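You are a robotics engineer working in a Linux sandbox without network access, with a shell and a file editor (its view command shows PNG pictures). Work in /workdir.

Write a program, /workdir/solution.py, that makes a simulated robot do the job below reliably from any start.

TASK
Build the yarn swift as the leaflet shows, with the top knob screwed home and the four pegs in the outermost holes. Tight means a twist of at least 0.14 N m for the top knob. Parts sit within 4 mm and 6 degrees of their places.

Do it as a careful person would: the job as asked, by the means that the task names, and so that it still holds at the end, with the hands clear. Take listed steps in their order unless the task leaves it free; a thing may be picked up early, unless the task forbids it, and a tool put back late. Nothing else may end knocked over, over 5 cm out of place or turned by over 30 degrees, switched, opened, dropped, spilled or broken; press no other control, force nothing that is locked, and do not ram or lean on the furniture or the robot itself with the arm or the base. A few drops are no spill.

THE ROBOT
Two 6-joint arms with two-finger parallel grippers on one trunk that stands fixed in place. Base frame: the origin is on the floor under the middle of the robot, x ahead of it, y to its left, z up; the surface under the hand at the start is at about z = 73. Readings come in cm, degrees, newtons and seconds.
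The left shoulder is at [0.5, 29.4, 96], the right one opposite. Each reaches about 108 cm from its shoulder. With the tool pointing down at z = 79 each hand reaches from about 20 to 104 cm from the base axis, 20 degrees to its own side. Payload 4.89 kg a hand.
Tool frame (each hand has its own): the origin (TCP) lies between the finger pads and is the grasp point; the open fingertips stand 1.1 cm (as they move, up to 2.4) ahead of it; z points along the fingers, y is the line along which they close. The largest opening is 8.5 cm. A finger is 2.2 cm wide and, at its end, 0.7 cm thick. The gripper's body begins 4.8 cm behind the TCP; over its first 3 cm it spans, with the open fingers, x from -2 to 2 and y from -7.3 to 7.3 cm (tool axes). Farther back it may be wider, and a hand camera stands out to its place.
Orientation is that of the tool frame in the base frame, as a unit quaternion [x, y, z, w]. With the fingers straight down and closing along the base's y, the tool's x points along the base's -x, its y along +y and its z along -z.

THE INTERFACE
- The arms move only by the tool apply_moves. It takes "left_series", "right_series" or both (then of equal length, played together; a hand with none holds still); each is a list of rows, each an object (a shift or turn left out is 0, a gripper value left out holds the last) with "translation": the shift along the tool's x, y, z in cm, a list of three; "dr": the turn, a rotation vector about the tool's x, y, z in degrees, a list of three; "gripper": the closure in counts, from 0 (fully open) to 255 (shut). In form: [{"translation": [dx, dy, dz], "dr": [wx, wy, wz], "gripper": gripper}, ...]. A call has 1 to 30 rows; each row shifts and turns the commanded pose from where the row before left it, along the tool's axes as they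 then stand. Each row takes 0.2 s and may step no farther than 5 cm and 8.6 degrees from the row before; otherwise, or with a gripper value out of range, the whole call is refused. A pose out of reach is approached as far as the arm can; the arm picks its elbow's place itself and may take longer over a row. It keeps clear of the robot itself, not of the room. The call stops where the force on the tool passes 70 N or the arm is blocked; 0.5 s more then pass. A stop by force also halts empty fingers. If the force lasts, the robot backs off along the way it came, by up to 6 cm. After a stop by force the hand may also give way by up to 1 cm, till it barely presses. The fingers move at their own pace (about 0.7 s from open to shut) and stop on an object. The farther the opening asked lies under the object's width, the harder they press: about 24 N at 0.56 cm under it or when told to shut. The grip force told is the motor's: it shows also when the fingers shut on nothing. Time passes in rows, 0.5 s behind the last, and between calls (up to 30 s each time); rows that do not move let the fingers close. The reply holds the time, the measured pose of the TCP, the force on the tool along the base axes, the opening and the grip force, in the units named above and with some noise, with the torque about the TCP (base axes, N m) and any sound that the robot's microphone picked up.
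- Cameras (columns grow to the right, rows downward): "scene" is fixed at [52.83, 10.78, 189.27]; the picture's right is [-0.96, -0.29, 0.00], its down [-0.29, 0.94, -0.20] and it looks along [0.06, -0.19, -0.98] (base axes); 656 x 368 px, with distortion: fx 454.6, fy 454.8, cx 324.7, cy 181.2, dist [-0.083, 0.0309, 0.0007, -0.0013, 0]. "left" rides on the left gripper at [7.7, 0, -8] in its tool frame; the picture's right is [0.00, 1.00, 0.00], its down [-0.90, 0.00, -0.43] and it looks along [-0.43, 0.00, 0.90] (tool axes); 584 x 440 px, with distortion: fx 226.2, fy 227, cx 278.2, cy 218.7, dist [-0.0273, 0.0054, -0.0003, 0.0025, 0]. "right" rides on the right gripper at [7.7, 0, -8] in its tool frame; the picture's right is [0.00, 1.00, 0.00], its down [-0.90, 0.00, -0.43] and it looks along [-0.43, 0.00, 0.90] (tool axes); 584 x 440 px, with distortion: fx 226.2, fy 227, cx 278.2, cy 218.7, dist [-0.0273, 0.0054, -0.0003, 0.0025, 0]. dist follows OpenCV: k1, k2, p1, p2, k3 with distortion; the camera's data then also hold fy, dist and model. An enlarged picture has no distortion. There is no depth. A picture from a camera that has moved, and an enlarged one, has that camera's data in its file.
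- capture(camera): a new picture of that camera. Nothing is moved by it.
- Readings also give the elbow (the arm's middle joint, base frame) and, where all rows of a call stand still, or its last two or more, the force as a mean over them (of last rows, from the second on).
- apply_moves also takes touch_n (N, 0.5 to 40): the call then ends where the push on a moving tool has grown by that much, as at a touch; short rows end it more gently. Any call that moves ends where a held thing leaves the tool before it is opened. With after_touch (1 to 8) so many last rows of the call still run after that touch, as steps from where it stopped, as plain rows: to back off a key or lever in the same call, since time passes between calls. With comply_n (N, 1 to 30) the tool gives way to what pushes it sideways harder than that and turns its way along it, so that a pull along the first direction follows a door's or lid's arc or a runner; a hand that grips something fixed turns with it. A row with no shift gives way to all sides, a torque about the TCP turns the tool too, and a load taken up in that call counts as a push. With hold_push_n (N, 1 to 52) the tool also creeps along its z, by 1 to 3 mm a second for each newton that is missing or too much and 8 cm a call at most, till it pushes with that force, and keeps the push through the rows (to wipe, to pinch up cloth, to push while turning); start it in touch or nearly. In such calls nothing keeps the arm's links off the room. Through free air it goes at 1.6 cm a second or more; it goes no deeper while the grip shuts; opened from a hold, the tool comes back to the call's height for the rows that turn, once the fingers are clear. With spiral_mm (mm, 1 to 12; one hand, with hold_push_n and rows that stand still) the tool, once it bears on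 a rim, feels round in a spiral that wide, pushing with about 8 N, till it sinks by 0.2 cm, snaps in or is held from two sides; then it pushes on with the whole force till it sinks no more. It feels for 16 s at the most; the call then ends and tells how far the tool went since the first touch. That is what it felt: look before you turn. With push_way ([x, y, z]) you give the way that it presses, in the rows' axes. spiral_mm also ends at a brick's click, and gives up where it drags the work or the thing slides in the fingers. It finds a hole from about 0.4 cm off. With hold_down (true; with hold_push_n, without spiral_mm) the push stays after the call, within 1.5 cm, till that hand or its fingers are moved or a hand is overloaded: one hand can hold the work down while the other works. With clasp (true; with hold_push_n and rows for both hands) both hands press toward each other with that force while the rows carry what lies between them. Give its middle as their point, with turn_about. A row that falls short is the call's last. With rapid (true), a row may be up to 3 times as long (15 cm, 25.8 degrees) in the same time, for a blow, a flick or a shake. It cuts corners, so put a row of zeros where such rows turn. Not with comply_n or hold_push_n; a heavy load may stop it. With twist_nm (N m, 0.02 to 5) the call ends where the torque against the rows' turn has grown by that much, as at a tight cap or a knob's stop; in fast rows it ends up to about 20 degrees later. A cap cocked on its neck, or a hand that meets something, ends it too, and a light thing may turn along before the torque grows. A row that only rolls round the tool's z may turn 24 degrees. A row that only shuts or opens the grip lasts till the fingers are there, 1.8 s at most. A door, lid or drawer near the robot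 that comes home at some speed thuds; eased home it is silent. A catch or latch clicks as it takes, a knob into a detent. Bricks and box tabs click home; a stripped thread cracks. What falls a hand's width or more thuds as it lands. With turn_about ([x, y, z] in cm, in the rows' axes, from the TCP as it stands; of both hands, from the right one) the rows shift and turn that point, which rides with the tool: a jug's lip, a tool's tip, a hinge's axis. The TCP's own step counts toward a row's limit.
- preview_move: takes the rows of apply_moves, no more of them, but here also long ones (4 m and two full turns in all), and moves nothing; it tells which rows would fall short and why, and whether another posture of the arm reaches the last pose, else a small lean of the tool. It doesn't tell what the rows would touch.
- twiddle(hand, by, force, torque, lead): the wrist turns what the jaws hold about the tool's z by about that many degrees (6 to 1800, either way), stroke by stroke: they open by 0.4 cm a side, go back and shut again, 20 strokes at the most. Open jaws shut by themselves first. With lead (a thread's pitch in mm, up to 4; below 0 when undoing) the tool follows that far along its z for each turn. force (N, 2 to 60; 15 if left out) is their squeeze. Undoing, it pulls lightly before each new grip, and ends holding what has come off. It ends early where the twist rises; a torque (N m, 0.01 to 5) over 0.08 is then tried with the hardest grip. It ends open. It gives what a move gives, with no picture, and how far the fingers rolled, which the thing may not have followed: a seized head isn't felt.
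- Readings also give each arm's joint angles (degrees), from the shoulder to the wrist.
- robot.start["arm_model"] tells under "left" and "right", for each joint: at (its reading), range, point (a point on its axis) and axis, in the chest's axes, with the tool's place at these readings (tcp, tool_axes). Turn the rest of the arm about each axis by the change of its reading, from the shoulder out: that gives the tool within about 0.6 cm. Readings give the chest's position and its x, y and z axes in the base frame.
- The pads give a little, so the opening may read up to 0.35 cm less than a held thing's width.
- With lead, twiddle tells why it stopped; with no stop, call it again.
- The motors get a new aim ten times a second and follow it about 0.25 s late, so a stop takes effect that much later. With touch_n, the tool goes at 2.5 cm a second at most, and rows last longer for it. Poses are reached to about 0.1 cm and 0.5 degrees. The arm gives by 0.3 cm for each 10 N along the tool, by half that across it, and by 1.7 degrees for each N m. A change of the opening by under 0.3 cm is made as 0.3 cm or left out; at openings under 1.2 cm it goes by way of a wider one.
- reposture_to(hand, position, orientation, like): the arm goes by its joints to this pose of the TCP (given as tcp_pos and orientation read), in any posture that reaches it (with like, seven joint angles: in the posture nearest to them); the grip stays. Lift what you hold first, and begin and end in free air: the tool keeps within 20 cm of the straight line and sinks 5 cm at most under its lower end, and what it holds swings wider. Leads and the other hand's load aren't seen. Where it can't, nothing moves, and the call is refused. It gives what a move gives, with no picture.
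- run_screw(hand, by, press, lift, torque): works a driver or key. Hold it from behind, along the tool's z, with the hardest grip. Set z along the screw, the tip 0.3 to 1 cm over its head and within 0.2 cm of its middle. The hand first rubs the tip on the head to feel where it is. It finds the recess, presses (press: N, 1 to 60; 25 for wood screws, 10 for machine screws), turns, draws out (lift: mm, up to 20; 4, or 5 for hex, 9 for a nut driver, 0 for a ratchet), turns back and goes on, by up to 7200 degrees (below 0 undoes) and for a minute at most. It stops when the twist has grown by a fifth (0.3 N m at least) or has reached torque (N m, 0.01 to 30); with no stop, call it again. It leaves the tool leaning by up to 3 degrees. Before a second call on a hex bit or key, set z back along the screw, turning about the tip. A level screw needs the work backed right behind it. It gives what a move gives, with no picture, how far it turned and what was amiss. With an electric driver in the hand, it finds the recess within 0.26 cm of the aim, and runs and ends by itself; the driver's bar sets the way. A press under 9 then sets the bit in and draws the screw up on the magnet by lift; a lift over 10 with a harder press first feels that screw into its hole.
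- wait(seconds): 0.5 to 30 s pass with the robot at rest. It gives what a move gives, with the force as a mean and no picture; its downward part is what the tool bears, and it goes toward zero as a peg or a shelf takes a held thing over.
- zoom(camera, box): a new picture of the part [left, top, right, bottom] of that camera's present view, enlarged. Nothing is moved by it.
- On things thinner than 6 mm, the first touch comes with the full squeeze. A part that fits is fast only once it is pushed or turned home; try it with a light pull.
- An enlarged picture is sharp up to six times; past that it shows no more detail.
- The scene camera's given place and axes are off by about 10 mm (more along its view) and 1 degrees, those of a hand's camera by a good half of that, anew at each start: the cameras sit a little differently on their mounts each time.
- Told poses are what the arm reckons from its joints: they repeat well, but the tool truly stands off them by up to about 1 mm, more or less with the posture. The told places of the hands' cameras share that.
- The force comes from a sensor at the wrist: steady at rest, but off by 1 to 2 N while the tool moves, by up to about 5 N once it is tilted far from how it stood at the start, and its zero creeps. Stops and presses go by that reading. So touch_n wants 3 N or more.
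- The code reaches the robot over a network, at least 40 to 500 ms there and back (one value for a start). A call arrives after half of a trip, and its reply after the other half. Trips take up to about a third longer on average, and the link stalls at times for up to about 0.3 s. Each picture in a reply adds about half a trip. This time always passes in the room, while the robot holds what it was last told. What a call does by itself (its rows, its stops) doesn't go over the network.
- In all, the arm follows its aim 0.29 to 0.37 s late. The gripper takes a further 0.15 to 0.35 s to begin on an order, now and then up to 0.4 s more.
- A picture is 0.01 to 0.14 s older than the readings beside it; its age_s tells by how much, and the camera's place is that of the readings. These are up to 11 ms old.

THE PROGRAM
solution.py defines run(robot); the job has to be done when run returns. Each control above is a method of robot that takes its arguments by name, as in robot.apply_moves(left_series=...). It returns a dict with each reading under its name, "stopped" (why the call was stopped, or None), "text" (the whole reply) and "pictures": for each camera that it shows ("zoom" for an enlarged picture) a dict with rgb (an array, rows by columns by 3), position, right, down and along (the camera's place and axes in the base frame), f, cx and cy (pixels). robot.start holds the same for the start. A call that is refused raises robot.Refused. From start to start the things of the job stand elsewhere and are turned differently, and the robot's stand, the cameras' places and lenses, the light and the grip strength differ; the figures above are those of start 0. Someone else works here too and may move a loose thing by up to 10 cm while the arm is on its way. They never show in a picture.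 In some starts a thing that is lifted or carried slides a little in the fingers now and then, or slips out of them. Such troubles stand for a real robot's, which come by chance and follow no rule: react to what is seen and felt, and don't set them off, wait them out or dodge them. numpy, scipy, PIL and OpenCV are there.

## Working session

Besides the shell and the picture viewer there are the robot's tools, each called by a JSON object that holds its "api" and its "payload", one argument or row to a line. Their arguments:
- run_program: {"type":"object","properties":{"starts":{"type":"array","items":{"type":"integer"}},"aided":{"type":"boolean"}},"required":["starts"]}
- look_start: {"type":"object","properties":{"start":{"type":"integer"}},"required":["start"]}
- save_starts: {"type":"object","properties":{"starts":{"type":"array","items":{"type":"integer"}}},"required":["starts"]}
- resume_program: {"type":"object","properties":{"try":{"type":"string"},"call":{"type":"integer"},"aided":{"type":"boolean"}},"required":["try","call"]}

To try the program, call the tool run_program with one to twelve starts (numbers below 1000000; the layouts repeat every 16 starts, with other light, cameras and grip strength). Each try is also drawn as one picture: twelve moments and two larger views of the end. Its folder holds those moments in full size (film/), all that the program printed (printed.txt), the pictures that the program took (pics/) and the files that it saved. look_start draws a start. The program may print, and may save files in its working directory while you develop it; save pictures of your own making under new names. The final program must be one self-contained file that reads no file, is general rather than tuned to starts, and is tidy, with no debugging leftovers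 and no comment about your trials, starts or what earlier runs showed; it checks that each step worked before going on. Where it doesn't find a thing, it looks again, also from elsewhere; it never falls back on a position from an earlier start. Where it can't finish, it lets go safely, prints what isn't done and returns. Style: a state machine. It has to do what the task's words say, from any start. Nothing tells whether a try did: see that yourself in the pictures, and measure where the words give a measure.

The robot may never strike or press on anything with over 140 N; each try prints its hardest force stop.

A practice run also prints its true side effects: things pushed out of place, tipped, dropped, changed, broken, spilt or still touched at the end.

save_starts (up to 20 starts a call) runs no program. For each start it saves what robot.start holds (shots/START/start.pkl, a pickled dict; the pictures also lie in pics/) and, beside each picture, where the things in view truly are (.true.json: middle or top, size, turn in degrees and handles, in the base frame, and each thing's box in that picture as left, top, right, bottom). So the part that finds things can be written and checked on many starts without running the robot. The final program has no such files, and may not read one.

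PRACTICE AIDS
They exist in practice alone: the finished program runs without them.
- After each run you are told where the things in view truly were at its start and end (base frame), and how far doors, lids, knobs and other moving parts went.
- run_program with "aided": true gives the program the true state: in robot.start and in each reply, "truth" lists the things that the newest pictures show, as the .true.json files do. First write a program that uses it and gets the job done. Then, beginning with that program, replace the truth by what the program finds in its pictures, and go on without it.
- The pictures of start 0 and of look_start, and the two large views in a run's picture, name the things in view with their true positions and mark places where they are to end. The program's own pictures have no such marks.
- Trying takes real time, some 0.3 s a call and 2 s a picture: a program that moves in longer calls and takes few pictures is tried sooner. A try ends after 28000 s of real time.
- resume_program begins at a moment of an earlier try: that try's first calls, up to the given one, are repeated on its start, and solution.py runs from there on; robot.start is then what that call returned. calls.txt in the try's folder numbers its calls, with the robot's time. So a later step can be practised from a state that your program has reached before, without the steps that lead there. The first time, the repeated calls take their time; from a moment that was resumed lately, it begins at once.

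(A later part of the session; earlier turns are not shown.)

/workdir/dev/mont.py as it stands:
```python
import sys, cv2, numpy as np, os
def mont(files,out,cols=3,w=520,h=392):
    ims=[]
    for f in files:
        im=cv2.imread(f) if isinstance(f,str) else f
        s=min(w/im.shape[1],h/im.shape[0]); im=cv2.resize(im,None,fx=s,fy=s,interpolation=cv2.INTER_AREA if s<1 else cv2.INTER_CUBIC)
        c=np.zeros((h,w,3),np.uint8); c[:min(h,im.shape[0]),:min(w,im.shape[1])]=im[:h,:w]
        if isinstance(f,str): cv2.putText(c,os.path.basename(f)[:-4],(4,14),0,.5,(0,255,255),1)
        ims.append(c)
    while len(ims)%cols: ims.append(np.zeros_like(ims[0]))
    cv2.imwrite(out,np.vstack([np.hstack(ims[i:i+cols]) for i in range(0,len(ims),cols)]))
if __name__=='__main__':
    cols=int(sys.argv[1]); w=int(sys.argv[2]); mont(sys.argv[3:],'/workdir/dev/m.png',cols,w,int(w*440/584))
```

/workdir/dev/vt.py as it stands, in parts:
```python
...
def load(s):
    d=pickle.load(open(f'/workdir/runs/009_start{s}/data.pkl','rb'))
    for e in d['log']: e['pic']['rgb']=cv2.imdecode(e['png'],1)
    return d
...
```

```bash
cd /workdir && cat src/a_head.py src/b_shapes.py
```

```text
"""Builds a yarn swift from its parts, in the order of its leaflet.

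Every part is found by fitting the edges of its shape to enlarged pictures, is
measured again in the fingers, and is checked in its place before the next one.
Lengths are in cm, angles in degrees, and poses are 4 x 4 matrices.
"""
from dataclasses import dataclass, field
from enum import Enum
from functools import cached_property
from itertools import product

import cv2
import numpy as np
from scipy.spatial.transform import Rotation

TABLE = 73.0
UP = np.array([0.0, 0.0, 1.0])


class Setback(Exception):
    """A step went wrong in a way that a new attempt may put right."""


# ---------------------------------------------------------------- geometry

inv = np.linalg.inv
norm = np.linalg.norm


def unit(v):
    return v / np.maximum(norm(v, axis=-1, keepdims=True), 1e-9)


def wrap(angle, period=360.0):
    return (angle + period / 2) % period - period / 2


def frame(position=(0, 0, 0), axes=np.eye(3)):
    pose = np.eye(4)
    pose[:3, :3], pose[:3, 3] = axes, position
    return pose


def shift(x=0.0, y=0.0, z=0.0):
    return frame((x, y, z))


def turn(axis, angle):
    return frame(axes=Rotation.from_euler(axis, angle, degrees=True).as_matrix())


def apply(pose, points):
    """Points moved by a pose, or by each of a stack of poses."""
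    points = np.asarray(points, float)
    offset = pose[..., None, :3, 3] if points.ndim > 1 else pose[..., :3, 3]
    return points @ np.swapaxes(pose[..., :3, :3], -1, -2) + offset


def bearing(vector):
    return np.degrees(np.arctan2(vector[1], vector[0]))


def heading(pose):
    return bearing(pose[:3, 0])


def lean(pose):
    """The angle between a pose's z axis and the vertical."""
    return np.degrees(np.arccos(np.clip(pose[2, 2], -1, 1)))


def level(position, yaw):
    return frame(position) @ turn("z", yaw)


def gap(a, b):
    return norm(a[:3, 3] - b[:3, 3])


def tool_pose(position, yaw, pitch=0.0, roll=0.0):
    """Fingers down, camera side toward yaw; pitch swings the fingertips to that side."""
    axes = Rotation.from_euler("ZXY", [yaw, 180 + roll, pitch], degrees=True).as_matrix()
    return frame(position, axes)


def tool_angles(pose):
    flipped = Rotation.from_matrix(pose[:3, :3] * [1, -1, -1])
    yaw, roll, pitch = flipped.as_euler("ZXY", degrees=True)
    return np.array([yaw, -pitch, roll])


# ---------------------------------------------------------------- shapes

CONVEX, CONCAVE, ROUNDED = range(3)


class Edges:
    """Points on a shape's edges, each with its direction and its two faces' normals."""

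    def __init__(self, rows):
        self.point, self.way, self.face_a, self.face_b, self.kind = map(np.array, zip(*rows))

    def facing(self, eyes):
        """Which points show as an edge from each eye, given in the shape's frame."""
        a, b = (eyes @ face.T > (face * self.point).sum(1) for face in (self.face_a, self.face_b))
        return np.where(self.kind == ROUNDED, a ^ b, np.where(self.kind == CONVEX, a | b, a & b))


def line(start, end, face_a, face_b, kind, step):
    start, end = np.array(start, float), np.array(end, float)
    count = int(np.ceil(norm(end - start) / step))
    return [(start + (end - start) * (k + 0.5) / count, unit(end - start), face_a, face_b, kind)
            for k in range(count)]


def ring(centre, radius, face_a, face_b, kind, step):
    """A level circle; its faces' normals are given as (outward, upward)."""
    rows = []
    for angle in np.linspace(0, 2 * np.pi, int(max(8, 2 * np.pi * radius / step)), endpoint=False):
        out = np.array([np.cos(angle), np.sin(angle), 0.0])
        rows.append((centre + radius * out, np.cross(UP, out),
                     face_a[0] * out + face_a[1] * UP, face_b[0] * out + face_b[1] * UP, kind))
    return rows


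def corners(profile):
    """A counter-clockwise outline as (corner, next, normal before, normal after, kind)."""
    profile = np.array(profile, float)
    ways = unit(np.roll(profile, -1, 0) - profile)
    normals = ways[:, ::-1] * [1, -1]
    for k, corner in enumerate(profile):
        kind = CONVEX if ways[k] @ normals[k - 1] < 0 else CONCAVE
        yield corner, profile[(k + 1) % len(profile)], normals[k - 1], normals[k], kind


def box_distance(points, centre, half):
    excess = np.abs(points - centre) - half
    return norm(np.maximum(excess, 0), axis=-1) + np.minimum(excess.max(-1), 0)


class Shape:
    """A part's form. Its origin is the middle of its underside, as it lies in the swift."""

    @cached_property
    def fine(self):
        return Edges(self.edge_rows(self.step))

    @cached_property
    def coarse(self):
        return Edges(self.edge_rows(3 * self.step))


class Lathe(Shape):
    """A turned part, given by its (radius, height) outline; soft corners show no line."""

    def __init__(self, colour, profile, soft=(), step=0.12):
        self.colour, self.profile, self.soft, self.step = colour, profile, soft, step
        self.radius, self.height = np.max(profile, 0)
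        self.bore = np.min(profile, 0)[0]
        self.wall = np.array(profile[1:-1] if self.bore == 0 else profile[1:-2], float)

    def edge_rows(self, step):
        rows = []
        sector = np.pi / int(np.clip(3.0 / step, 10, 24))
        for k, (corner, following, before, after, kind) in enumerate(corners(self.profile)):
            if corner[0] > 0:
                kind = ROUNDED if k in self.soft else kind
                rows += ring(corner[1] * UP, corner[0], before, after, kind, step)
            if after[0] > 0.3:
                for angle in np.arange(0, 2 * np.pi - sector / 2, sector):
                    out, left, right = (np.array([np.cos(a), np.sin(a), 0.0]) for a in
                                        (angle, angle - sector / 2, angle + sector / 2))
                    rows += line(corner[0] * out + corner[1] * UP,
                                 following[0] * out + following[1] * UP,
                                 after[0] * left + after[1] * UP,
                                 after[0] * right + after[1] * UP, ROUNDED, step)
        return rows

    def distance(self, points):
        """Roughly the distance of points from the part, below zero inside it."""
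        radius, z = np.hypot(points[..., 0], points[..., 1]), points[..., 2]
        outside = radius - np.interp(z, self.wall[:, 1], self.wall[:, 0])
        return np.maximum(outside, np.abs(z - self.height / 2) - self.height / 2)

    @cached_property
    def hull(self):
        """Points that stand for the part when it is tested against other things."""
        angles = np.linspace(0, 2 * np.pi, 8, endpoint=False)
        return np.array([(r * np.cos(a), r * np.sin(a), z) for r, z in self.wall for a in angles])


class Bar(Shape):
    """A bar along x with holes and a lap notch in its top (notch = 1) or underside (-1)."""

    def __init__(self, colour, size, notch=0, holes=(), post=None, step=0.3):
        self.colour, self.notch, self.holes, self.post, self.step = colour, notch, holes, post, step
        self.length, self.width, self.height = size
        self.radius = self.length / 2

    def edge_rows(self, step):
        end, side, top = self.length / 2, self.width / 2, self.height
        outline = [(-end, 0), (end, 0), (end, top), (-end, top)]
        if self.notch:
            wall = [(side + NOTCH_PLAY + NOTCH_BEVEL, top), (side + NOTCH_PLAY, top - NOTCH_BEVEL),
                    (side + NOTCH_PLAY, top / 2)]
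            outline[3:3] = wall + [(-x, z) for x, z in wall[::-1]]
        if self.notch < 0:
            outline = [(x, top - z) for x, z in outline[::-1]]
        rows = []
        for (x, z), (x2, z2), before, after, kind in corners(outline):
            before, after = (np.array([n[0], 0, n[1]]) for n in (before, after))
            rows += line((x, -side, z), (x, side, z), before, after, kind, step * 0.6)
            for y in (-side, side):
                rows += line((x, y, z), (x2, y, z2), after, np.array([0, y / side, 0]), CONVEX, step)
        for x, radius in self.holes:
            upper = top / 2 if x == 0 and self.notch > 0 else top
            lower = top / 2 if x == 0 and self.notch < 0 else 0
            rows += ring(np.array([x, 0, upper]), radius, (0, 1), (0, 1), CONVEX, step / 3)
            rows += ring(np.array([x, 0, lower]), radius, (0, -1), (0, -1), CONVEX, step / 3)
        return rows + (self.post.edge_rows(step / 2) if self.post else [])

    def distance(self, points):
        half = np.array([self.length, self.width, self.height]) / 2
        distance = box_distance(points, half * UP, half)
        if self.notch:
            notch = box_distance(points, (1 + self.notch) * half * UP,
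                                 (half[1] + NOTCH_BEVEL, 2 * half[1], half[2]))
            distance = np.maximum(distance, -notch)
        return np.minimum(distance, self.post.distance(points)) if self.post else distance

    @cached_property
    def hull(self):
        return np.array(list(product(np.linspace(-1, 1, 22) * self.length / 2,
                                     (-self.width / 2, self.width / 2), (0, self.height))))


NOTCH_PLAY, NOTCH_BEVEL = 0.04, 0.3
AXLE_TOP, PEG_RADIUS, TENON = 7.6, 19.5, 1.6
AXLE = Lathe("steel", [(0, 1.1), (0.4, 1.1), (0.4, 6.6), (0.3, 6.7), (0.3, 7.5), (0.22, AXLE_TOP),
                       (0, AXLE_TOP)], soft=(1, 3, 4))
ARM_HOLES = [(0, 0.45)] + [(s * x, 0.52) for s in (-1, 1) for x in (12.5, 16.0, PEG_RADIUS)]
FOOT = Bar("red", (25, 4, 2.2), notch=1, post=AXLE)
CROSS = Bar("red", (25, 4, 2.2), notch=-1, holes=[(0, 0.45)])
LOWER_ARM = Bar("red", (42, 3, 1.8), notch=1, holes=ARM_HOLES)
UPPER_ARM = Bar("red", (42, 3, 1.8), notch=-1, holes=ARM_HOLES)
SPACER = Lathe("pale", [(0.45, 0), (1.7, 0), (1.7, 2.2), (0.55, 2.2), (0.45, 2.1)])
WASHER = Lathe("brass", [(0.45, 0), (1.55, 0), (1.55, 0.4), (0.55, 0.4), (0.45, 0.3)])
KNOB = Lathe("pale", [(0, 0), (1.4, 0), (1.4, 1.1), (1.8, 1.4), (1.8, 2.4), (1.3, 2.9), (0, 2.9)])
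PEG = Lathe("pale", [(0, 0), (0.48, 0), (0.48, TENON), (0.75, TENON + 0.01), (0.75, 9.7), (1.0, 10.3),
                     (1.0, 10.9), (0.5, 11.5), (0, 11.5)], soft=(4, 5, 6), step=0.16)
BOARD = Bar("pale", (32, 17, 0.8), step=0.6)
RACK = Bar("pale", (34, 14, 0.8), step=0.6)
```

```bash
cd /workdir && cat src/c_vision.py dev/vt.py dev/lib1.py
```

```text
# ---------------------------------------------------------------- pictures

def camera_pose(picture):
    axes = np.column_stack([picture[name] for name in ("right", "down", "along")])
    return frame(picture["position"], Rotation.from_matrix(axes).as_matrix())


class View:
    """A picture without distortion, the pose of its camera, and the hand that shows in it."""

    def __init__(self, picture, mount=np.eye(4), blockers=()):
        self.rgb = np.ascontiguousarray(picture["rgb"])
        self.focal = picture["f"]
        self.centre = np.array([picture["cx"], picture["cy"]])
        self.size = np.array(self.rgb.shape[1::-1])
        self.pose = camera_pose(picture) @ mount
        self.blockers = list(blockers)
        self.tones = np.log(cv2.GaussianBlur(self.rgb.astype(np.float32), (0, 0), 0.9) + 12)

    def project(self, points):
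        """The pixels and depths of points."""
        local = apply(inv(self.pose), points)
        depth = np.maximum(local[..., 2:], 0.5)
        return self.centre + self.focal * local[..., :2] / depth, depth[..., 0]

    def shows(self, pixels, margin=4):
        return ((pixels > margin) & (pixels < self.size - 1 - margin)).all(-1)

    def edge_pixels(self, points, ways):
        """Where points on edges appear, the edges' normals there, and the cm per pixel."""
        pixels, depth = self.project(points)
        along = unit(self.project(points + 0.01 * ways)[0] - pixels)
        return pixels, along[..., ::-1] * [1, -1], depth / self.focal

    def hides(self, points, things):
        """Which points lie behind one of the things or behind the gripper."""
        rays = self.pose[:3, 3] - points
        steps = np.geomspace(0.15, 14, 26)
        samples = points[:, None] + unit(rays)[:, None] * steps[:, None]
        hidden = np.zeros(len(points), bool)
        for shape, pose in [*things, *self.blockers]:
            hidden |= (shape.distance(apply(inv(pose), samples)) < -0.04).any(1)
        return hidden

    @cached_property
    def crisp_edges(self):
        """Per pixel, the doubled direction of a sharp edge; soft shadows count for little."""
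        dx, dy = (cv2.Sobel(self.tones, -1, *order, scale=1 / 8) for order in ((1, 0), (0, 1)))
        strength = np.sqrt((dx * dx + dy * dy).sum(2))
        scale = strength ** 2 + (1.5 * cv2.blur(strength, (13, 13))) ** 2 + 0.012 ** 2
        return np.dstack([(dx * dx - dy * dy).sum(2) / scale, 2 * (dx * dy).sum(2) / scale])

    def nearest_edges(self, pixels, normals, reach):
        """The offset along each normal, in pixels, of the likeliest edge, and its clearness."""
        offsets = np.arange(-int(reach) - 7, int(reach) + 8)
        across = pixels[:, None] + normals[:, None] * offsets[:, None]
        along = (normals[:, ::-1] * [1, -1])[:, None]
        profile = np.mean([cv2.remap(self.tones, (across + k * along).astype(np.float32), None,
                                     cv2.INTER_LINEAR, borderMode=cv2.BORDER_REPLICATE)
                           for k in (-3, -1.5, 0, 1.5, 3)], 0)
        slope = norm(np.gradient(profile, axis=1), axis=2)
        ridge = slope - cv2.blur(slope, (11, 1))
        before, here, after = slope[:, 5:-7], slope[:, 6:-6], slope[:, 7:-5]
        clear = np.maximum(ridge[:, 6:-6] - 0.002, 0) * (here >= before) * (here > after)
        clear /= clear + 0.006
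        best = np.argmax(clear * np.exp(-(offsets[6:-6] / reach) ** 2), 1)
        before, here, after, clear = (v[np.arange(len(best)), best] for v in (before, here, after, clear))
        nudge = 0.5 * (before - after) / np.minimum(before - 2 * here + after, -1e-6)
        return offsets[6:-6][best] + np.clip(nudge, -0.5, 0.5), clear


# ---------------------------------------------------------------- fitting shapes to pictures

FREE = (2.0, 2.0, 2.0, 20.0, 20.0, 20.0)
FLAT = (2.0, 2.0, 0.1, 0.1, 0.1, 20.0)


@dataclass
class Fit:
    pose: np.ndarray
    quality: float = 0.0
    seen: int = 0
    mount: np.ndarray = field(default_factory=frame)
    marks: list = field(default_factory=list)


def small_move(step):
    return frame(step[:3], Rotation.from_rotvec(step[3:]).as_matrix())


def visible_edges(shape, pose, view, things):
    edges = shape.fine
    index = np.flatnonzero(edges.facing(apply(inv(pose), view.pose[:3, 3])))
    index = index[view.shows(view.project(apply(pose, edges.point[index]))[0])]
    return index[~view.hides(apply(pose, edges.point[index]), [(shape, pose), *things])]


def fit(shape, guess, views, things=(), spread=FREE, reach=0.4, calibrate=False):
    """Moves a shape from a guess until its edges lie on those of the views.

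    spread is how far the guess may be off, along and about the shape's own axes.
    With calibrate, the views' common camera mount is corrected as well.
    """
    middle = shift(z=shape.height / 2)
    stiffness = 1 / np.square([*spread[:3], *np.radians(spread[3:]),
                               *[1.0 if calibrate else 1e-5] * 3, *[0.02 if calibrate else 1e-6] * 3])
    result, total = Fit(guess), np.zeros(12)
    for round_, shrink in enumerate((1, 1, 0.7, 0.5, 0.35, 0.25, 0.15, 0.1, 0.0, 0.0)):
        if round_ % 3 == 0:
            indices = [visible_edges(shape, result.pose, view, things) for view in views]
        matrix, target = np.diag(stiffness), -stiffness * total
        result.marks = []
        for view, index in zip(views, indices):
            if len(index) == 0:
                continue
            own = shape.fine.point[index]
            points = apply(result.pose, own)
            pixels, normals, size = view.edge_pixels(points, shape.fine.way[index] @ result.pose[:3, :3].T)
            span = max(reach * shrink / np.median(size), 0.05 / np.median(size), 2.5)
            offset, clear = view.nearest_edges(pixels, normals, span)
            local = apply(inv(view.pose), points)
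            slope = np.column_stack([normals, -(normals * local[:, :2]).sum(1) / local[:, 2]])
            own_slope = slope @ view.pose[:3, :3].T @ result.pose[:3, :3]
            jacobian = np.hstack([own_slope, np.cross(own - middle[:3, 3], own_slope),
                                  -slope, -np.cross(local, slope)])
            weight = clear / (1 + (2.5 * offset / span) ** 2) / (0.03 + size) ** 2
            matrix += jacobian.T @ (weight[:, None] * jacobian)
            target += jacobian.T @ (weight * offset * size)
            match = clear * np.exp(-0.5 * (offset / (0.7 + 0.02 / size)) ** 2)
            result.marks.append((own, match))
        step = np.linalg.solve(matrix, target)
        total += step
        result.pose = result.pose @ middle @ small_move(step[:6]) @ inv(middle)
        if calibrate:
            result.mount = result.mount @ small_move(step[6:])
            for view in views:
                view.pose = view.pose @ small_move(step[6:])
    if result.marks:
        matches = np.concatenate([match for _, match in result.marks])
        result.quality, result.seen = matches.sum() / (len(matches) + 10), len(matches)
    return result


def edge_scores(shape, poses, view, blur):
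    """For each pose, how well the view's edges, blurred by so many cm, follow the shape's."""
    edges = shape.coarse
    sigma = max(1.0, blur * view.focal / np.median(view.project(poses[:, :3, 3])[1]))
    evidence = cv2.GaussianBlur(view.crisp_edges, (0, 0), sigma) * sigma
    scores = []
    for chunk in np.array_split(poses, len(poses) // 1500 + 1):
        eyes = np.einsum("nji,nj->ni", chunk[:, :3, :3], view.pose[:3, 3] - chunk[:, :3, 3])
        owner, index = np.nonzero(edges.facing(eyes))
        axes = chunk[owner, :3, :3]
        points = np.einsum("nij,nj->ni", axes, edges.point[index]) + chunk[owner, :3, 3]
        pixels, normals, _ = view.edge_pixels(points, np.einsum("nij,nj->ni", axes, edges.way[index]))
        column, row = np.clip(np.rint(pixels), 0, view.size - 1).astype(int).T
        (nx, ny), (a, b) = normals.T, evidence[row, column].T
        value = np.minimum(a * (nx * nx - ny * ny) + b * 2 * nx * ny, 0.8) * view.shows(pixels)
        scores.append(np.bincount(owner, value, len(chunk)) / np.bincount(owner, None, len(chunk)))
    return np.concatenate(scores)


import pickle, glob, sys, time
sys.path.insert(0,'/workdir/dev')
for f in sorted(glob.glob('/workdir/src/[a-c]_*.py')): exec(compile(open(f).read(),f,'exec'))
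from mont import mont
def load(s):
    d=pickle.load(open(f'/workdir/runs/009_start{s}/data.pkl','rb'))
    for e in d['log']: e['pic']['rgb']=cv2.imdecode(e['png'],1)
    return d
def tpose(t,shape):
    return level(np.array(t['centre'])-UP*t['size'][2]/2,t['yaw'])
def overlay(view,items,things=(),scale=1):
    im=cv2.resize(view.rgb[:,:,::-1],None,fx=scale,fy=scale,interpolation=cv2.INTER_CUBIC).copy()
    for shape,pose in items:
        idx=visible_edges(shape,pose,view,things)
        for p in view.project(apply(pose,shape.fine.point[idx]))[0]:
            cv2.circle(im,tuple(int(round(((v+.5)*scale-.5)*16)) for v in p),14,(255,255,0),-1,cv2.LINE_AA,4)
    return im
def mstr(M): return np.round(M[:3,3],2),np.round(Rotation.from_matrix(M[:3,:3]).as_rotvec(degrees=True),2)
np.set_printoptions(suppress=True,precision=2,linewidth=170)
import json
def rpic(run,n):
    f=glob.glob(f'/workdir/runs/{run}/pics/{n:03d}_*.png')[0]; p=json.load(open(f[:-3]+'json')); p['rgb']=cv2.imread(f)[:,:,::-1]; return p
NOM=frame((7.7,0,-8),np.array([[0,1,0],[-.9022,0,-.4313],[-.4313,0,.9022]]).T)
try: M=pickle.load(open('/workdir/dev/mounts.pkl','rb'))
except: pass
import time, pickle
import numpy as np, cv2
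from scipy.spatial.transform import Rotation as Rot
UP=np.array([0,0,1.])
def unit(v):
    v=np.asarray(v,float); return v/np.linalg.norm(v)
def frame(p=(0,0,0),R=np.eye(3)):
    T=np.eye(4); T[:3,:3]=R; T[:3,3]=p; return T
def turn(axis,deg): return frame(R=Rot.from_euler(axis,deg,degrees=True).as_matrix())
def tool(p,yaw,pitch=0.,roll=0.):
    return frame(p,Rot.from_euler('ZXY',[yaw,180+roll,pitch],degrees=True).as_matrix())
def wrap(a,period=360.): return (a+period/2)%period-period/2
def angles(T):
    a=Rot.from_matrix(T[:3,:3]).as_euler('ZXY',degrees=True) if False else Rot.from_matrix(T[:3,:3]@np.diag([1.,-1,-1])).as_euler('ZXY',degrees=True)
    return np.array([a[0],-a[2],a[1]])
def G(w): return int(np.clip(round((8.53-w)/0.0335),0,255))
class Arm:
    def __init__(s,robot,side):
        s.r=robot; s.side=side; s.last=robot.start; s.sign=1 if side=='right' else -1
        s.base=np.array([6,-42*s.sign,96.])
        s.aim=s.pose
    @property
    def pose(s): return frame(s.last[s.side+'_tcp_pos'],Rot.from_quat(s.last[s.side+'_orientation']).as_matrix())
    def joints(s,T):
        z=T[:3,2]; W=T[:3,3]-24.2*z-s.base
        ph=np.arctan2(W[1],W[0])-np.arcsin(s.sign*13.39/np.hypot(W[0],W[1]))
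        u=np.array([np.cos(ph),np.sin(ph),0]); n=np.cross(UP,u); e=unit(np.cross(z,n)); th=np.arctan2(-e[2],e@u)
        P=np.array([W@u-10*np.cos(th),W[2]+10*np.sin(th)])
        q3=np.arccos(np.clip((P@P-42.5**2-39.2**2)/(2*42.5*39.2),-1,1)); q1=np.arctan2(*P)-np.arctan2(39.2*np.sin(q3),42.5+39.2*np.cos(q3))
        q6=s.sign*np.arctan2(np.cross(-e,T[:3,0])@z,-e@T[:3,0])
        return np.degrees([s.sign*ph,q1,0,q3,q1+q3-th,np.pi/2-s.sign*np.arcsin(z@n),q6])
    def call(s,name,**k):
        r=getattr(s.r,name)(**k)
        if 'left_tcp_pos' in r: s.last=r
        if r.get('stopped'): print('STOP',name,r['stopped'][:80])
        return r
    def path(s,T,step=4.5):
        A=s.aim; a,b=angles(A),angles(T); qa,qb=s.joints(A),s.joints(T)
        want=s.sign*((qb[0]-qa[0])-(qb[6]-qa[6])); d=b-a; d[0]=want+wrap(d[0]-want)
        n=int(max(1,np.ceil(np.linalg.norm(T[:3,3]-A[:3,3])/step),np.ceil(np.linalg.norm(d)/8)))
        return [tool(A[:3,3]+(T[:3,3]-A[:3,3])*k/n,*(a+d*k/n)) for k in range(1,n+1)]
    def follow(s,poses,grip=None,**k):
        for i in range(0,len(poses),30):
            rows=[]
            for T in poses[i:i+30]:
                D=np.linalg.inv(s.aim)@T; s.aim=T
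                rows.append({'translation':D[:3,3].tolist(),'dr':Rot.from_matrix(D[:3,:3]).as_rotvec(degrees=True).tolist()})
                if grip is not None: rows[-1]['gripper']=grip
            r=s.call('apply_moves',**{s.side+'_series':rows},**k)
            if r['stopped'] or 'hold_push_n' in k: s.aim=s.pose; break
        return r
    def move(s,T,step=4.5,**k): return s.follow(s.path(T,step),**k)
    def settle(s,T,n=3):
        for i in range(n):
            e=s.pose[:3,3]-T[:3,3]; 0 and print('  err',np.round(e,3),np.round(Rot.from_matrix(T[:3,:3].T@s.pose[:3,:3]).as_rotvec(degrees=True),2))
            if np.linalg.norm(e)<0.03: break
            s.aim=s.pose; s.move(T)
    def shift(s,d,**k): return s.move(frame(d)@s.aim,**k)
    def grip(s,w): return s.call('apply_moves',**{s.side+'_series':[{'gripper':G(w)}]})
    def st(s,tag=''):
        r=s.last;h=s.side; print(tag,r['t'],r[h+'_tcp_pos'],'F',r[h+'_contact_force'],'M',r[h+'_torque'],'w',r[h+'_grip_width'],r[h+'_gripper_force'],
          {k:v for k,v in r.items() if not k.startswith(('left','right','chest','stopped')) and k not in('text','t','truth','pictures','stopped','arm_model')})
    def zoom_at(s,P,half):
        T=s.pose; R=T[:3,:3]; c=T[:3,3]+R@np.array([7.7,0,-8.]); A=R@np.array([[0,1,0],[-.902,0,-.4315],[-.4315,0,.902]]).T
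        q=A.T@(np.asarray(P)-c); u=278+226*q[0]/q[2]; v=219+226*q[1]/q[2]; w=half*226/q[2]
        box=[max(0,u-w*1.33),max(0,v-w),min(584,u+w*1.33),min(440,v+w)]
        return s.call('zoom',camera=s.side,box=[int(b) for b in box])
def things(r,name):
    return [t for t in r['truth'] if t['name']==name]
```

```bash
cd /workdir && ls runs runs/009_start0 runs/008_start0 runs/006_start0 shots/0 shots/0/* start0 start0/pics pics; cat dev/e6.py; cat dev/t5.py; cat dev/mont.py; du -sh runs shots
```

```text
shots/0/start.pkl

pics:

runs:
002_start0
003_start0
004_start0
005_start0
006_start0
007_start0
008_start0
009_start0
009_start1
009_start12
009_start13
009_start14
009_start15
009_start2
009_start3
009_start4
009_start5
009_start6
009_start8

runs/006_start0:
calls.txt
film.png
printed.txt
solution.py

runs/008_start0:
calls.txt
film.png
printed.txt
solution.py

runs/009_start0:
calls.txt
data.pkl
film.png
printed.txt
solution.py

shots/0:
pics
start.pkl

shots/0/pics:
000_left.json
000_left.png
000_left.true.json
000_right.json
000_right.png
000_right.true.json
000_scene.json
000_scene.png
000_scene.true.json

start0:
pics

start0/pics:
000_left.json
000_left.png
000_right.json
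000_right.png
000_scene.json
000_scene.png
def run(robot):
    L=Arm(robot,'left'); R=Arm(robot,'right'); log=[]
    def keep(tag,r,arm=None):
        p=r['pictures']['zoom']; log.append(dict(tag=tag,pic={k:v for k,v in p.items() if k!='rgb'},png=cv2.imencode('.png',p['rgb'])[1],truth=r['truth'],side=arm and arm.side,
            tool=arm and arm.pose,width=arm and arm.last[arm.side+'_grip_width']))
    known={}
    def tr(name):
        for r in [robot.start]+log:
            t=things(r,name)
            if len(t)>=len(known.get(name,[0])): known[name]=t
        return known[name]
    def dirn(y): return np.array([np.cos(np.radians(y)),np.sin(np.radians(y)),0])
    def ok(a,T): q=a.joints(T); return q[3]>25 and abs(q[6])<165
    def lookpose(P,yaw,pitch,dist):
        T=tool([0,0,0],yaw,pitch); ray=T[:3,:3]@unit([-.3,0,.95]); T[:3,3]=np.asarray(P)-ray*dist-T[:3,:3]@[7.7,0,-8]; return T
    park={'left':tool([36,48,108],180),'right':tool([36,-48,108],180)}
    for a in (L,R): a.move(frame([0,0,108-a.aim[2,3]])@a.aim); a.move(park[a.side])
    keep('scene',robot.zoom(camera='scene',box=[0,0,656,368]))
    for box in ([0,0,380,214],[276,0,656,214],[0,154,380,368],[276,154,656,368]): keep('tile',robot.zoom(camera='scene',box=box))
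    f=np.array(tr('swift foot')[0]['centre']); f[2]=75
    for a in (L,R):
        u=np.degrees(np.arctan2(*(f-a.base)[[1,0]]))
        if np.linalg.norm((f-a.base)[:2])<88:
            a.move(tool([f[0]-8,f[1],104],u+180)); keep('high',robot.zoom(camera=a.side,box=[0,0,584,440]),a); f=np.array(tr('swift foot')[0]['centre']); f[2]=75
            for dy,pitch in ((0,0),(-110,0),(110,0),(60,25),(0,-15)):
                T=lookpose(f,u+180+dy,pitch,27)
                if ok(a,T):
                    a.move(T); keep('cal',a.zoom_at(f,12),a); f=np.array(tr('swift foot')[0]['centre']); f[2]=75
            a.move(frame([0,0,12])@a.aim)
        names=['swift arm'] if a is L else ['cross foot','spacer','brass washer','top knob','yarn peg']
        if a is R:
            c=np.array(tr('brass washer')[0]['centre'])
            for dy in (-40,40):
                a.move(lookpose(c,180+dy,10,38)); keep('board',a.zoom_at(c,22),a)
        for name in names:
            for i in range(len(tr(name)) if name!='yarn peg' else 1):
                c=np.array(tr(name)[i]['centre']); u=np.degrees(np.arctan2(*(c-a.base)[[1,0]]))
                for dy in (-45,45):
                    for pitch in (0,-15,-25):
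                        T=lookpose(c,u+180+dy,pitch,26 if name!='swift arm' else 30)
                        if ok(a,T):
                            a.move(T); keep(name,a.zoom_at(c,{'swift arm':20,'cross foot':12,'yarn peg':9}.get(name,4.5)),a); break
        a.move(frame([0,0,106-a.aim[2,3]])@a.aim); a.move(park[a.side])
    pickle.dump(dict(log=log,start={k:{a:b for a,b in v.items() if a!='rgb'} for k,v in robot.start['pictures'].items()}),open('data.pkl','wb'))
exec(open('/workdir/dev/vt.py').read())
res={}
for s in (0,1,2,3,4,5,6,8,12,13,14,15):
    d=load(s); tr={}
    for e in d['log']:
        for t in e['truth']:
            tr.setdefault(t['name']+str(t['size'][0]>15 if t['name']=='parts board' else ''),t)
    for e in d['log']:
        if e['tag'] not in('scene','board','cal','brass washer','top knob','spacer'): continue
        v=View(e['pic'],M.get((s,e['side']),np.eye(4)))
        def add(k,P):
            px=v.project(np.array(P,float))[0]
            if v.shows(px):
                c=v.tones[int(px[1]),int(px[0])]; res.setdefault(k,[]).append([c[0]-c[1],c[1]-c[2],c[1]])
        F=tpose(tr['swift foot'],0)
        if e['tag']=='cal':
            for x in (-8,8): add('red',apply(F,(x,0,2.2))); add('green',apply(F,(x,4,0))); add('green',apply(F,(x,-4,0)))
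        if e['tag']=='scene':
            g=v.tones.reshape(-1,3); g=g[g[:,0]-g[:,1]<-.12]; c=np.median(g,0); res.setdefault('scenegreen',[]).append([c[0]-c[1],c[1]-c[2],c[1]])
            if 'leaflet' in tr and s not in (2,10): add('paper',apply(tpose(tr['leaflet'],0),(0,-7.5,4)))
        if e['tag'] in('board','brass washer'):
            add('brass',apply(tpose(tr['brass washer'],0),(1,0,.4)))
        if e['tag']=='board':
            add('red',apply(tpose(tr['cross foot'],0),(6,0,2.2)))
            for y in (-6,6): add('board',apply(tpose(tr['parts boardTrue'],0),(0,y,.8)))
        if e['tag']=='top knob': add('pale',apply(tpose(tr['top knob'],0),(0,0,2.9)))
        if e['tag']=='spacer': add('pale',apply(tpose(tr['spacer'],0),(1,0,2.2)))
for k,a in res.items():
    a=np.array(a); print(k,len(a),'r-g',np.percentile(a[:,0],[0,5,50,95,100]),'g-b',np.percentile(a[:,1],[0,5,50,95,100]),'g',np.percentile(a[:,2],[0,50,100]))
ims=[]
for s in (0,1,2,3,4,5,6,8,12,13,14,15):
    ims.append(load(s)['log'][0]['pic']['rgb'][:,:,::-1])
mont(ims,'/workdir/dev/m.png',3,500,285)
import sys, cv2, numpy as np, os
def mont(files,out,cols=3,w=520,h=392):
    ims=[]
    for f in files:
        im=cv2.imread(f) if isinstance(f,str) else f
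        s=min(w/im.shape[1],h/im.shape[0]); im=cv2.resize(im,None,fx=s,fy=s,interpolation=cv2.INTER_AREA if s<1 else cv2.INTER_CUBIC)
        c=np.zeros((h,w,3),np.uint8); c[:min(h,im.shape[0]),:min(w,im.shape[1])]=im[:h,:w]
        if isinstance(f,str): cv2.putText(c,os.path.basename(f)[:-4],(4,14),0,.5,(0,255,255),1)
        ims.append(c)
    while len(ims)%cols: ims.append(np.zeros_like(ims[0]))
    cv2.imwrite(out,np.vstack([np.hstack(ims[i:i+cols]) for i in range(0,len(ims),cols)]))
if __name__=='__main__':
    cols=int(sys.argv[1]); w=int(sys.argv[2]); mont(sys.argv[3:],'/workdir/dev/m.png',cols,w,int(w*440/584))
136M	runs
52M	shots
```

```bash
cd /workdir && cat dev/e5.py; cat dev/e4.py; cat dev/t1.py; python3 -c "
import json,glob
f=glob.glob('shots/0/pics/*scene*.true.json')[0]
print(json.dumps(json.load(open(f)))[:3500])"
```

```text
def run(robot):
    L=Arm(robot,'left'); R=Arm(robot,'right')
    def truth(name,i=0):
        t=things(robot.capture(camera='scene'),name) or things(robot.capture(camera='right'),name); print('   truth',name,[(k['centre'],k['yaw'],k['tilt']) for k in t])
        if len(t)>i: return np.array(t[i]['centre']),t[i]['yaw']
    def near(a,p,yaw,per=180):
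        return min([yaw+k*per for k in range(-3,4)],key=lambda y:abs(a.joints(tool(p,y))[6]))
    def dirn(y): return np.array([np.cos(np.radians(y)),np.sin(np.radians(y)),0])
    def roll(deg,step=24,lead=0,**k):
        n=int(np.ceil(abs(deg)/step)); return R.call('apply_moves',right_series=[{'dr':[0,0,deg/n],'translation':[0,0,lead*deg/n/360]}]*n,**k)
    q=lambda:R.last['right_joint angles'][6]
    done=False
    for k in range(4):
        roll(-160-q()); R.grip(0); R.st('grip'); r=roll(320,12,0.1,twist_nm=0.08); R.st('turn %.0f'%q()); truth('top knob')
        if r['stopped']: done=True; break
        R.grip(4.6)
    truth('swift foot')
    if q()>100: R.grip(4.6); roll(-100); R.grip(0)
    for k in range(10):
        roll(4,4); R.st('t %.0f'%q())
        if abs(R.last['right_torque'][2])>0.3: break
    truth('top knob'); truth('swift foot'); truth('swift arm')
    R.grip(5.5); R.aim=R.pose; R.shift([0,0,12])
    R.move(tool([45,-35,100],180)); f,_=truth('swift foot'); _,ay=truth('swift arm')
    for i,(k,pitch,dz) in enumerate(((3,30,1.5),(2,0,3.0))):
        c=np.array([[38.2, -30.9, 79.7],[42.6, -35.0, 79.7]][k-2]); y=137; T=tool(c+[0,0,dz],y,pitch)
        R.move(frame([0,0,12])@T,grip=G(4)); R.move(T); R.settle(T); R.grip(0); R.st('grip'); R.shift([0,0,3]); R.zoom_at(c+[0,0,1],4); R.shift([0,0,9])
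        h=np.array([f[0],f[1],79.6+5.75-1.6])+19.2*dirn(ay+(0,-90)[i]); T=tool(h+[0,0,dz],(-60,180)[i],pitch)
        R.move(frame([0,0,8])@T); R.move(frame([0,0,3])@T); R.settle(frame([0,0,3])@T); R.zoom_at(h-[0,0,3.5],3)
        R.move(frame([0,0,-.3])@T,step=.3,touch_n=4); R.st('down'); truth('yarn peg'); R.zoom_at(h-[0,0,3.5],3); truth('swift arm')
        R.follow([R.aim]*5,hold_push_n=6,push_way=(R.aim[:3,:3].T@-UP).tolist()); R.st('push'); truth('yarn peg'); truth('swift arm'); R.zoom_at(h-[0,0,3.5],3)
        R.grip(4); R.shift([0,0,10]); truth('yarn peg'); truth('swift arm')
def run(robot):
    print(list(robot.start))
    L=Arm(robot,'left'); R=Arm(robot,'right')
    def truth(name,i=0):
        t=things(robot.capture(camera='scene'),name); print('   truth',name,[(k['centre'],k['yaw'],k['tilt']) for k in t]); return np.array(t[i]['centre']),t[i]['yaw']
    def near(a,p,yaw,per=180):
        return min([yaw+k*per for k in range(-3,4)],key=lambda y:abs(a.joints(tool(p,y))[6]))
    def dirn(y): return np.array([np.cos(np.radians(y)),np.sin(np.radians(y)),0])
    for i,(off,pitch) in enumerate(((3.8,20),(3.8,20))):
        c,y=truth('swift arm',i); g=c-off*dirn(y)+[0,0,1.3]-0.6*dirn(y)
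        L.move(tool(g+[0,0,10],y,pitch),grip=G(4.6)); print(np.round(L.joints(L.pose)))
        L.zoom_at(c,6)
        L.move(tool(g,y,pitch)); L.settle(tool(g,y,pitch)); L.grip(0); L.st('grip'); L.shift([0,0,9]); L.st('lift'); L.zoom_at(c+[0,0,9],4)
        f,fy=truth('swift foot'); y2=fy+45 if i==0 else truth('swift arm')[1]-90
        g=np.array([f[0],f[1],78.7])-off*dirn(y2)+[0,0,1.3]-0.6*dirn(y2)
        T=tool(g+[0,0,4],y2,pitch); L.move(frame([0,0,2])@T); L.move(T); L.settle(T); L.zoom_at(f+[0,0,4],4)
        L.move(tool(g-[0,0,.3],y2,pitch),step=.5,touch_n=4); L.st('down'); L.zoom_at(f+[0,0,2],4); truth('swift arm')
        L.grip(4.6); L.shift([0,0,10]); truth('swift arm'); truth('swift foot')
    L.move(tool([55,40,100],-90))
    c,_=truth('top knob'); y=137; g=c+[0,0,2.3]
    R.move(tool([g[0],g[1],92],y),grip=G(5.5)); c,_=truth('top knob'); g=c+[0,0,2.3]; R.move(tool(g,y)); R.settle(tool(g,y)); R.grip(0); R.st('grip'); R.shift([0,0,13]); 
    f,fy=truth('swift foot'); T=tool([f[0],f[1],86],180); R.move(frame([0,0,4])@T); R.move(T); R.settle(T); R.zoom_at(f+[0,0,4],4)
    R.move(tool([f[0],f[1],82],180),step=.3,touch_n=4); R.st('down'); truth('top knob'); R.zoom_at(f+[0,0,4],4)
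    for k in range(3):
        r=R.call('twiddle',hand='right',by=720,force=15,torque=0.2,lead=1.0); R.st('tw'); print([l for l in r['text'].split('\n') if not l.startswith(('left','right_','chest'))]); truth('top knob'); truth('swift arm'); truth('swift foot')
exec(open('/workdir/dev/vt.py').read())
M={}
for s in (0,1,2,3,4,5,6,8,12,13,14,15):
    d=load(s)
    for side in ('left','right'):
        es=[e for e in d['log'] if e['tag']=='cal' and e['side']==side]
        if not es: continue
        t=[t for t in es[0]['truth'] if t['name']=='swift foot'][0]
        views=[View(e['pic']) for e in es]; T=tpose(t,FOOT); t0=time.time(); m=np.eye(4)
        for reach in (1.5,.7,.3):
            r=fit(FOOT,T,views,spread=(2,2,1,1,1,10),reach=reach,calibrate=True); T=r.pose; m=m@r.mount
        M[s,side]=m
        print(s,side,len(views),'q %.2f'%r.quality,[round(float(k[1].mean()),2) for k in r.marks],'err',T[:3,3]-tpose(t,FOOT)[:3,3],'lean %.2f'%lean(T),*mstr(m),'%.1fs'%(time.time()-t0))
        if s==0 and side=='left': mont([overlay(v,[(FOOT,T)]) for v in views[:4]],'/workdir/dev/m.png',2,584,440)
pickle.dump(M,open('/workdir/dev/mounts.pkl','wb'))
{"time_s": 0.0, "things": [{"name": "swift foot", "centre": [74.1, -0.8, 76.8], "size": [25.0, 4.0, 7.6], "yaw": -100.0, "tilt": 0, "foot_top_z": [73.0, 80.6], "box": [224, 159, 285, 252]}, {"name": "cross foot", "centre": [45.8, -23.4, 74.9], "size": [25.0, 4.0, 2.2], "yaw": -43.0, "tilt": 0, "foot_top_z": [73.8, 76.0], "box": [353, 110, 417, 198]}, {"name": "spacer", "centre": [43.7, -30.2, 74.9], "size": [3.4, 3.2, 2.2], "yaw": 37.0, "tilt": 0, "foot_top_z": [73.8, 76.0], "box": [392, 125, 406, 140]}, {"name": "brass washer", "centre": [40.7, -25.9, 74.9], "size": [3.2, 3.0, 0.4], "yaw": -133.0, "tilt": 0, "foot_top_z": [74.7,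 75.1], "box": [400, 144, 412, 156]}, {"name": "swift arm", "centre": [94.2, 11.3, 75.5], "size": [42.0, 3.0, 1.8], "yaw": -48.0, "tilt": 0, "foot_top_z": [74.6, 76.4], "box": [130, 150, 202, 307]}, {"name": "swift arm", "centre": [99.2, 15.7, 75.5], "size": [42.0, 3.0, 1.8], "yaw": -48.0, "tilt": 180, "foot_top_z": [74.6, 76.4], "box": [106, 161, 177, 318]}, {"name": "yarn peg", "centre": [29.3, -22.8, 79.7], "size": [2.0, 2.0, 11.5], "yaw": -133.0, "tilt": 0, "foot_top_z": [74.0, 85.5], "box": [442, 161, 460, 176]}, {"name": "yarn peg", "centre": [33.7, -26.9, 79.7], "size": [2.0, 2.0, 11.5], "yaw": -133.0, "tilt": 0, "foot_top_z": [74.0, 85.5], "box": [430, 140, 446, 157]}, {"name": "yarn peg", "centre": [38.1, -31.0, 79.7], "size": [2.0, 2.0, 11.5], "yaw": -133.0, "tilt": 0, "foot_top_z": [74.0, 85.5], "box": [417, 119, 433, 137]}, {"name": "yarn peg", "centre": [42.5, -35.1, 79.7], "size": [2.0, 2.0, 11.5], "yaw": -133.0, "tilt": 0, "foot_top_z": [74.0, 85.5], "box": [405, 100, 419, 119]}, {"name": "top knob", "centre": [51.2, -40.5, 75.2], "size": [3.6, 3.6, 2.9], "yaw": 48.0, "tilt": 0, "foot_top_z": [73.8, 76.7], "box": [375, 82, 389, 97]}, {"name": "parts board", "centre": [41.8, -27.6, 74.3], "size": [17.0, 32.0, 2.6], "yaw": -133.0, "tilt": 0, "foot_top_z": [73.0, 75.6], "box": [345, 82, 460, 211]}]}
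```

```bash
cd /workdir && cat > dev/t6.py <<'E'
exec(open('/workdir/dev/vt.py').read())
ims=[]
for s in (0,1,2,3,4,5,6,8,12,13,14,15):
    im=load(s)['log'][0]['pic']['rgb'][:,:,::-1].copy(); cv2.putText(im,str(s),(5,25),0,.9,(0,255,255),2); ims.append(im)
mont(ims,'/workdir/dev/m.png',3,656,368)
E
python3 dev/t6.py
```

```text
(no output)
```

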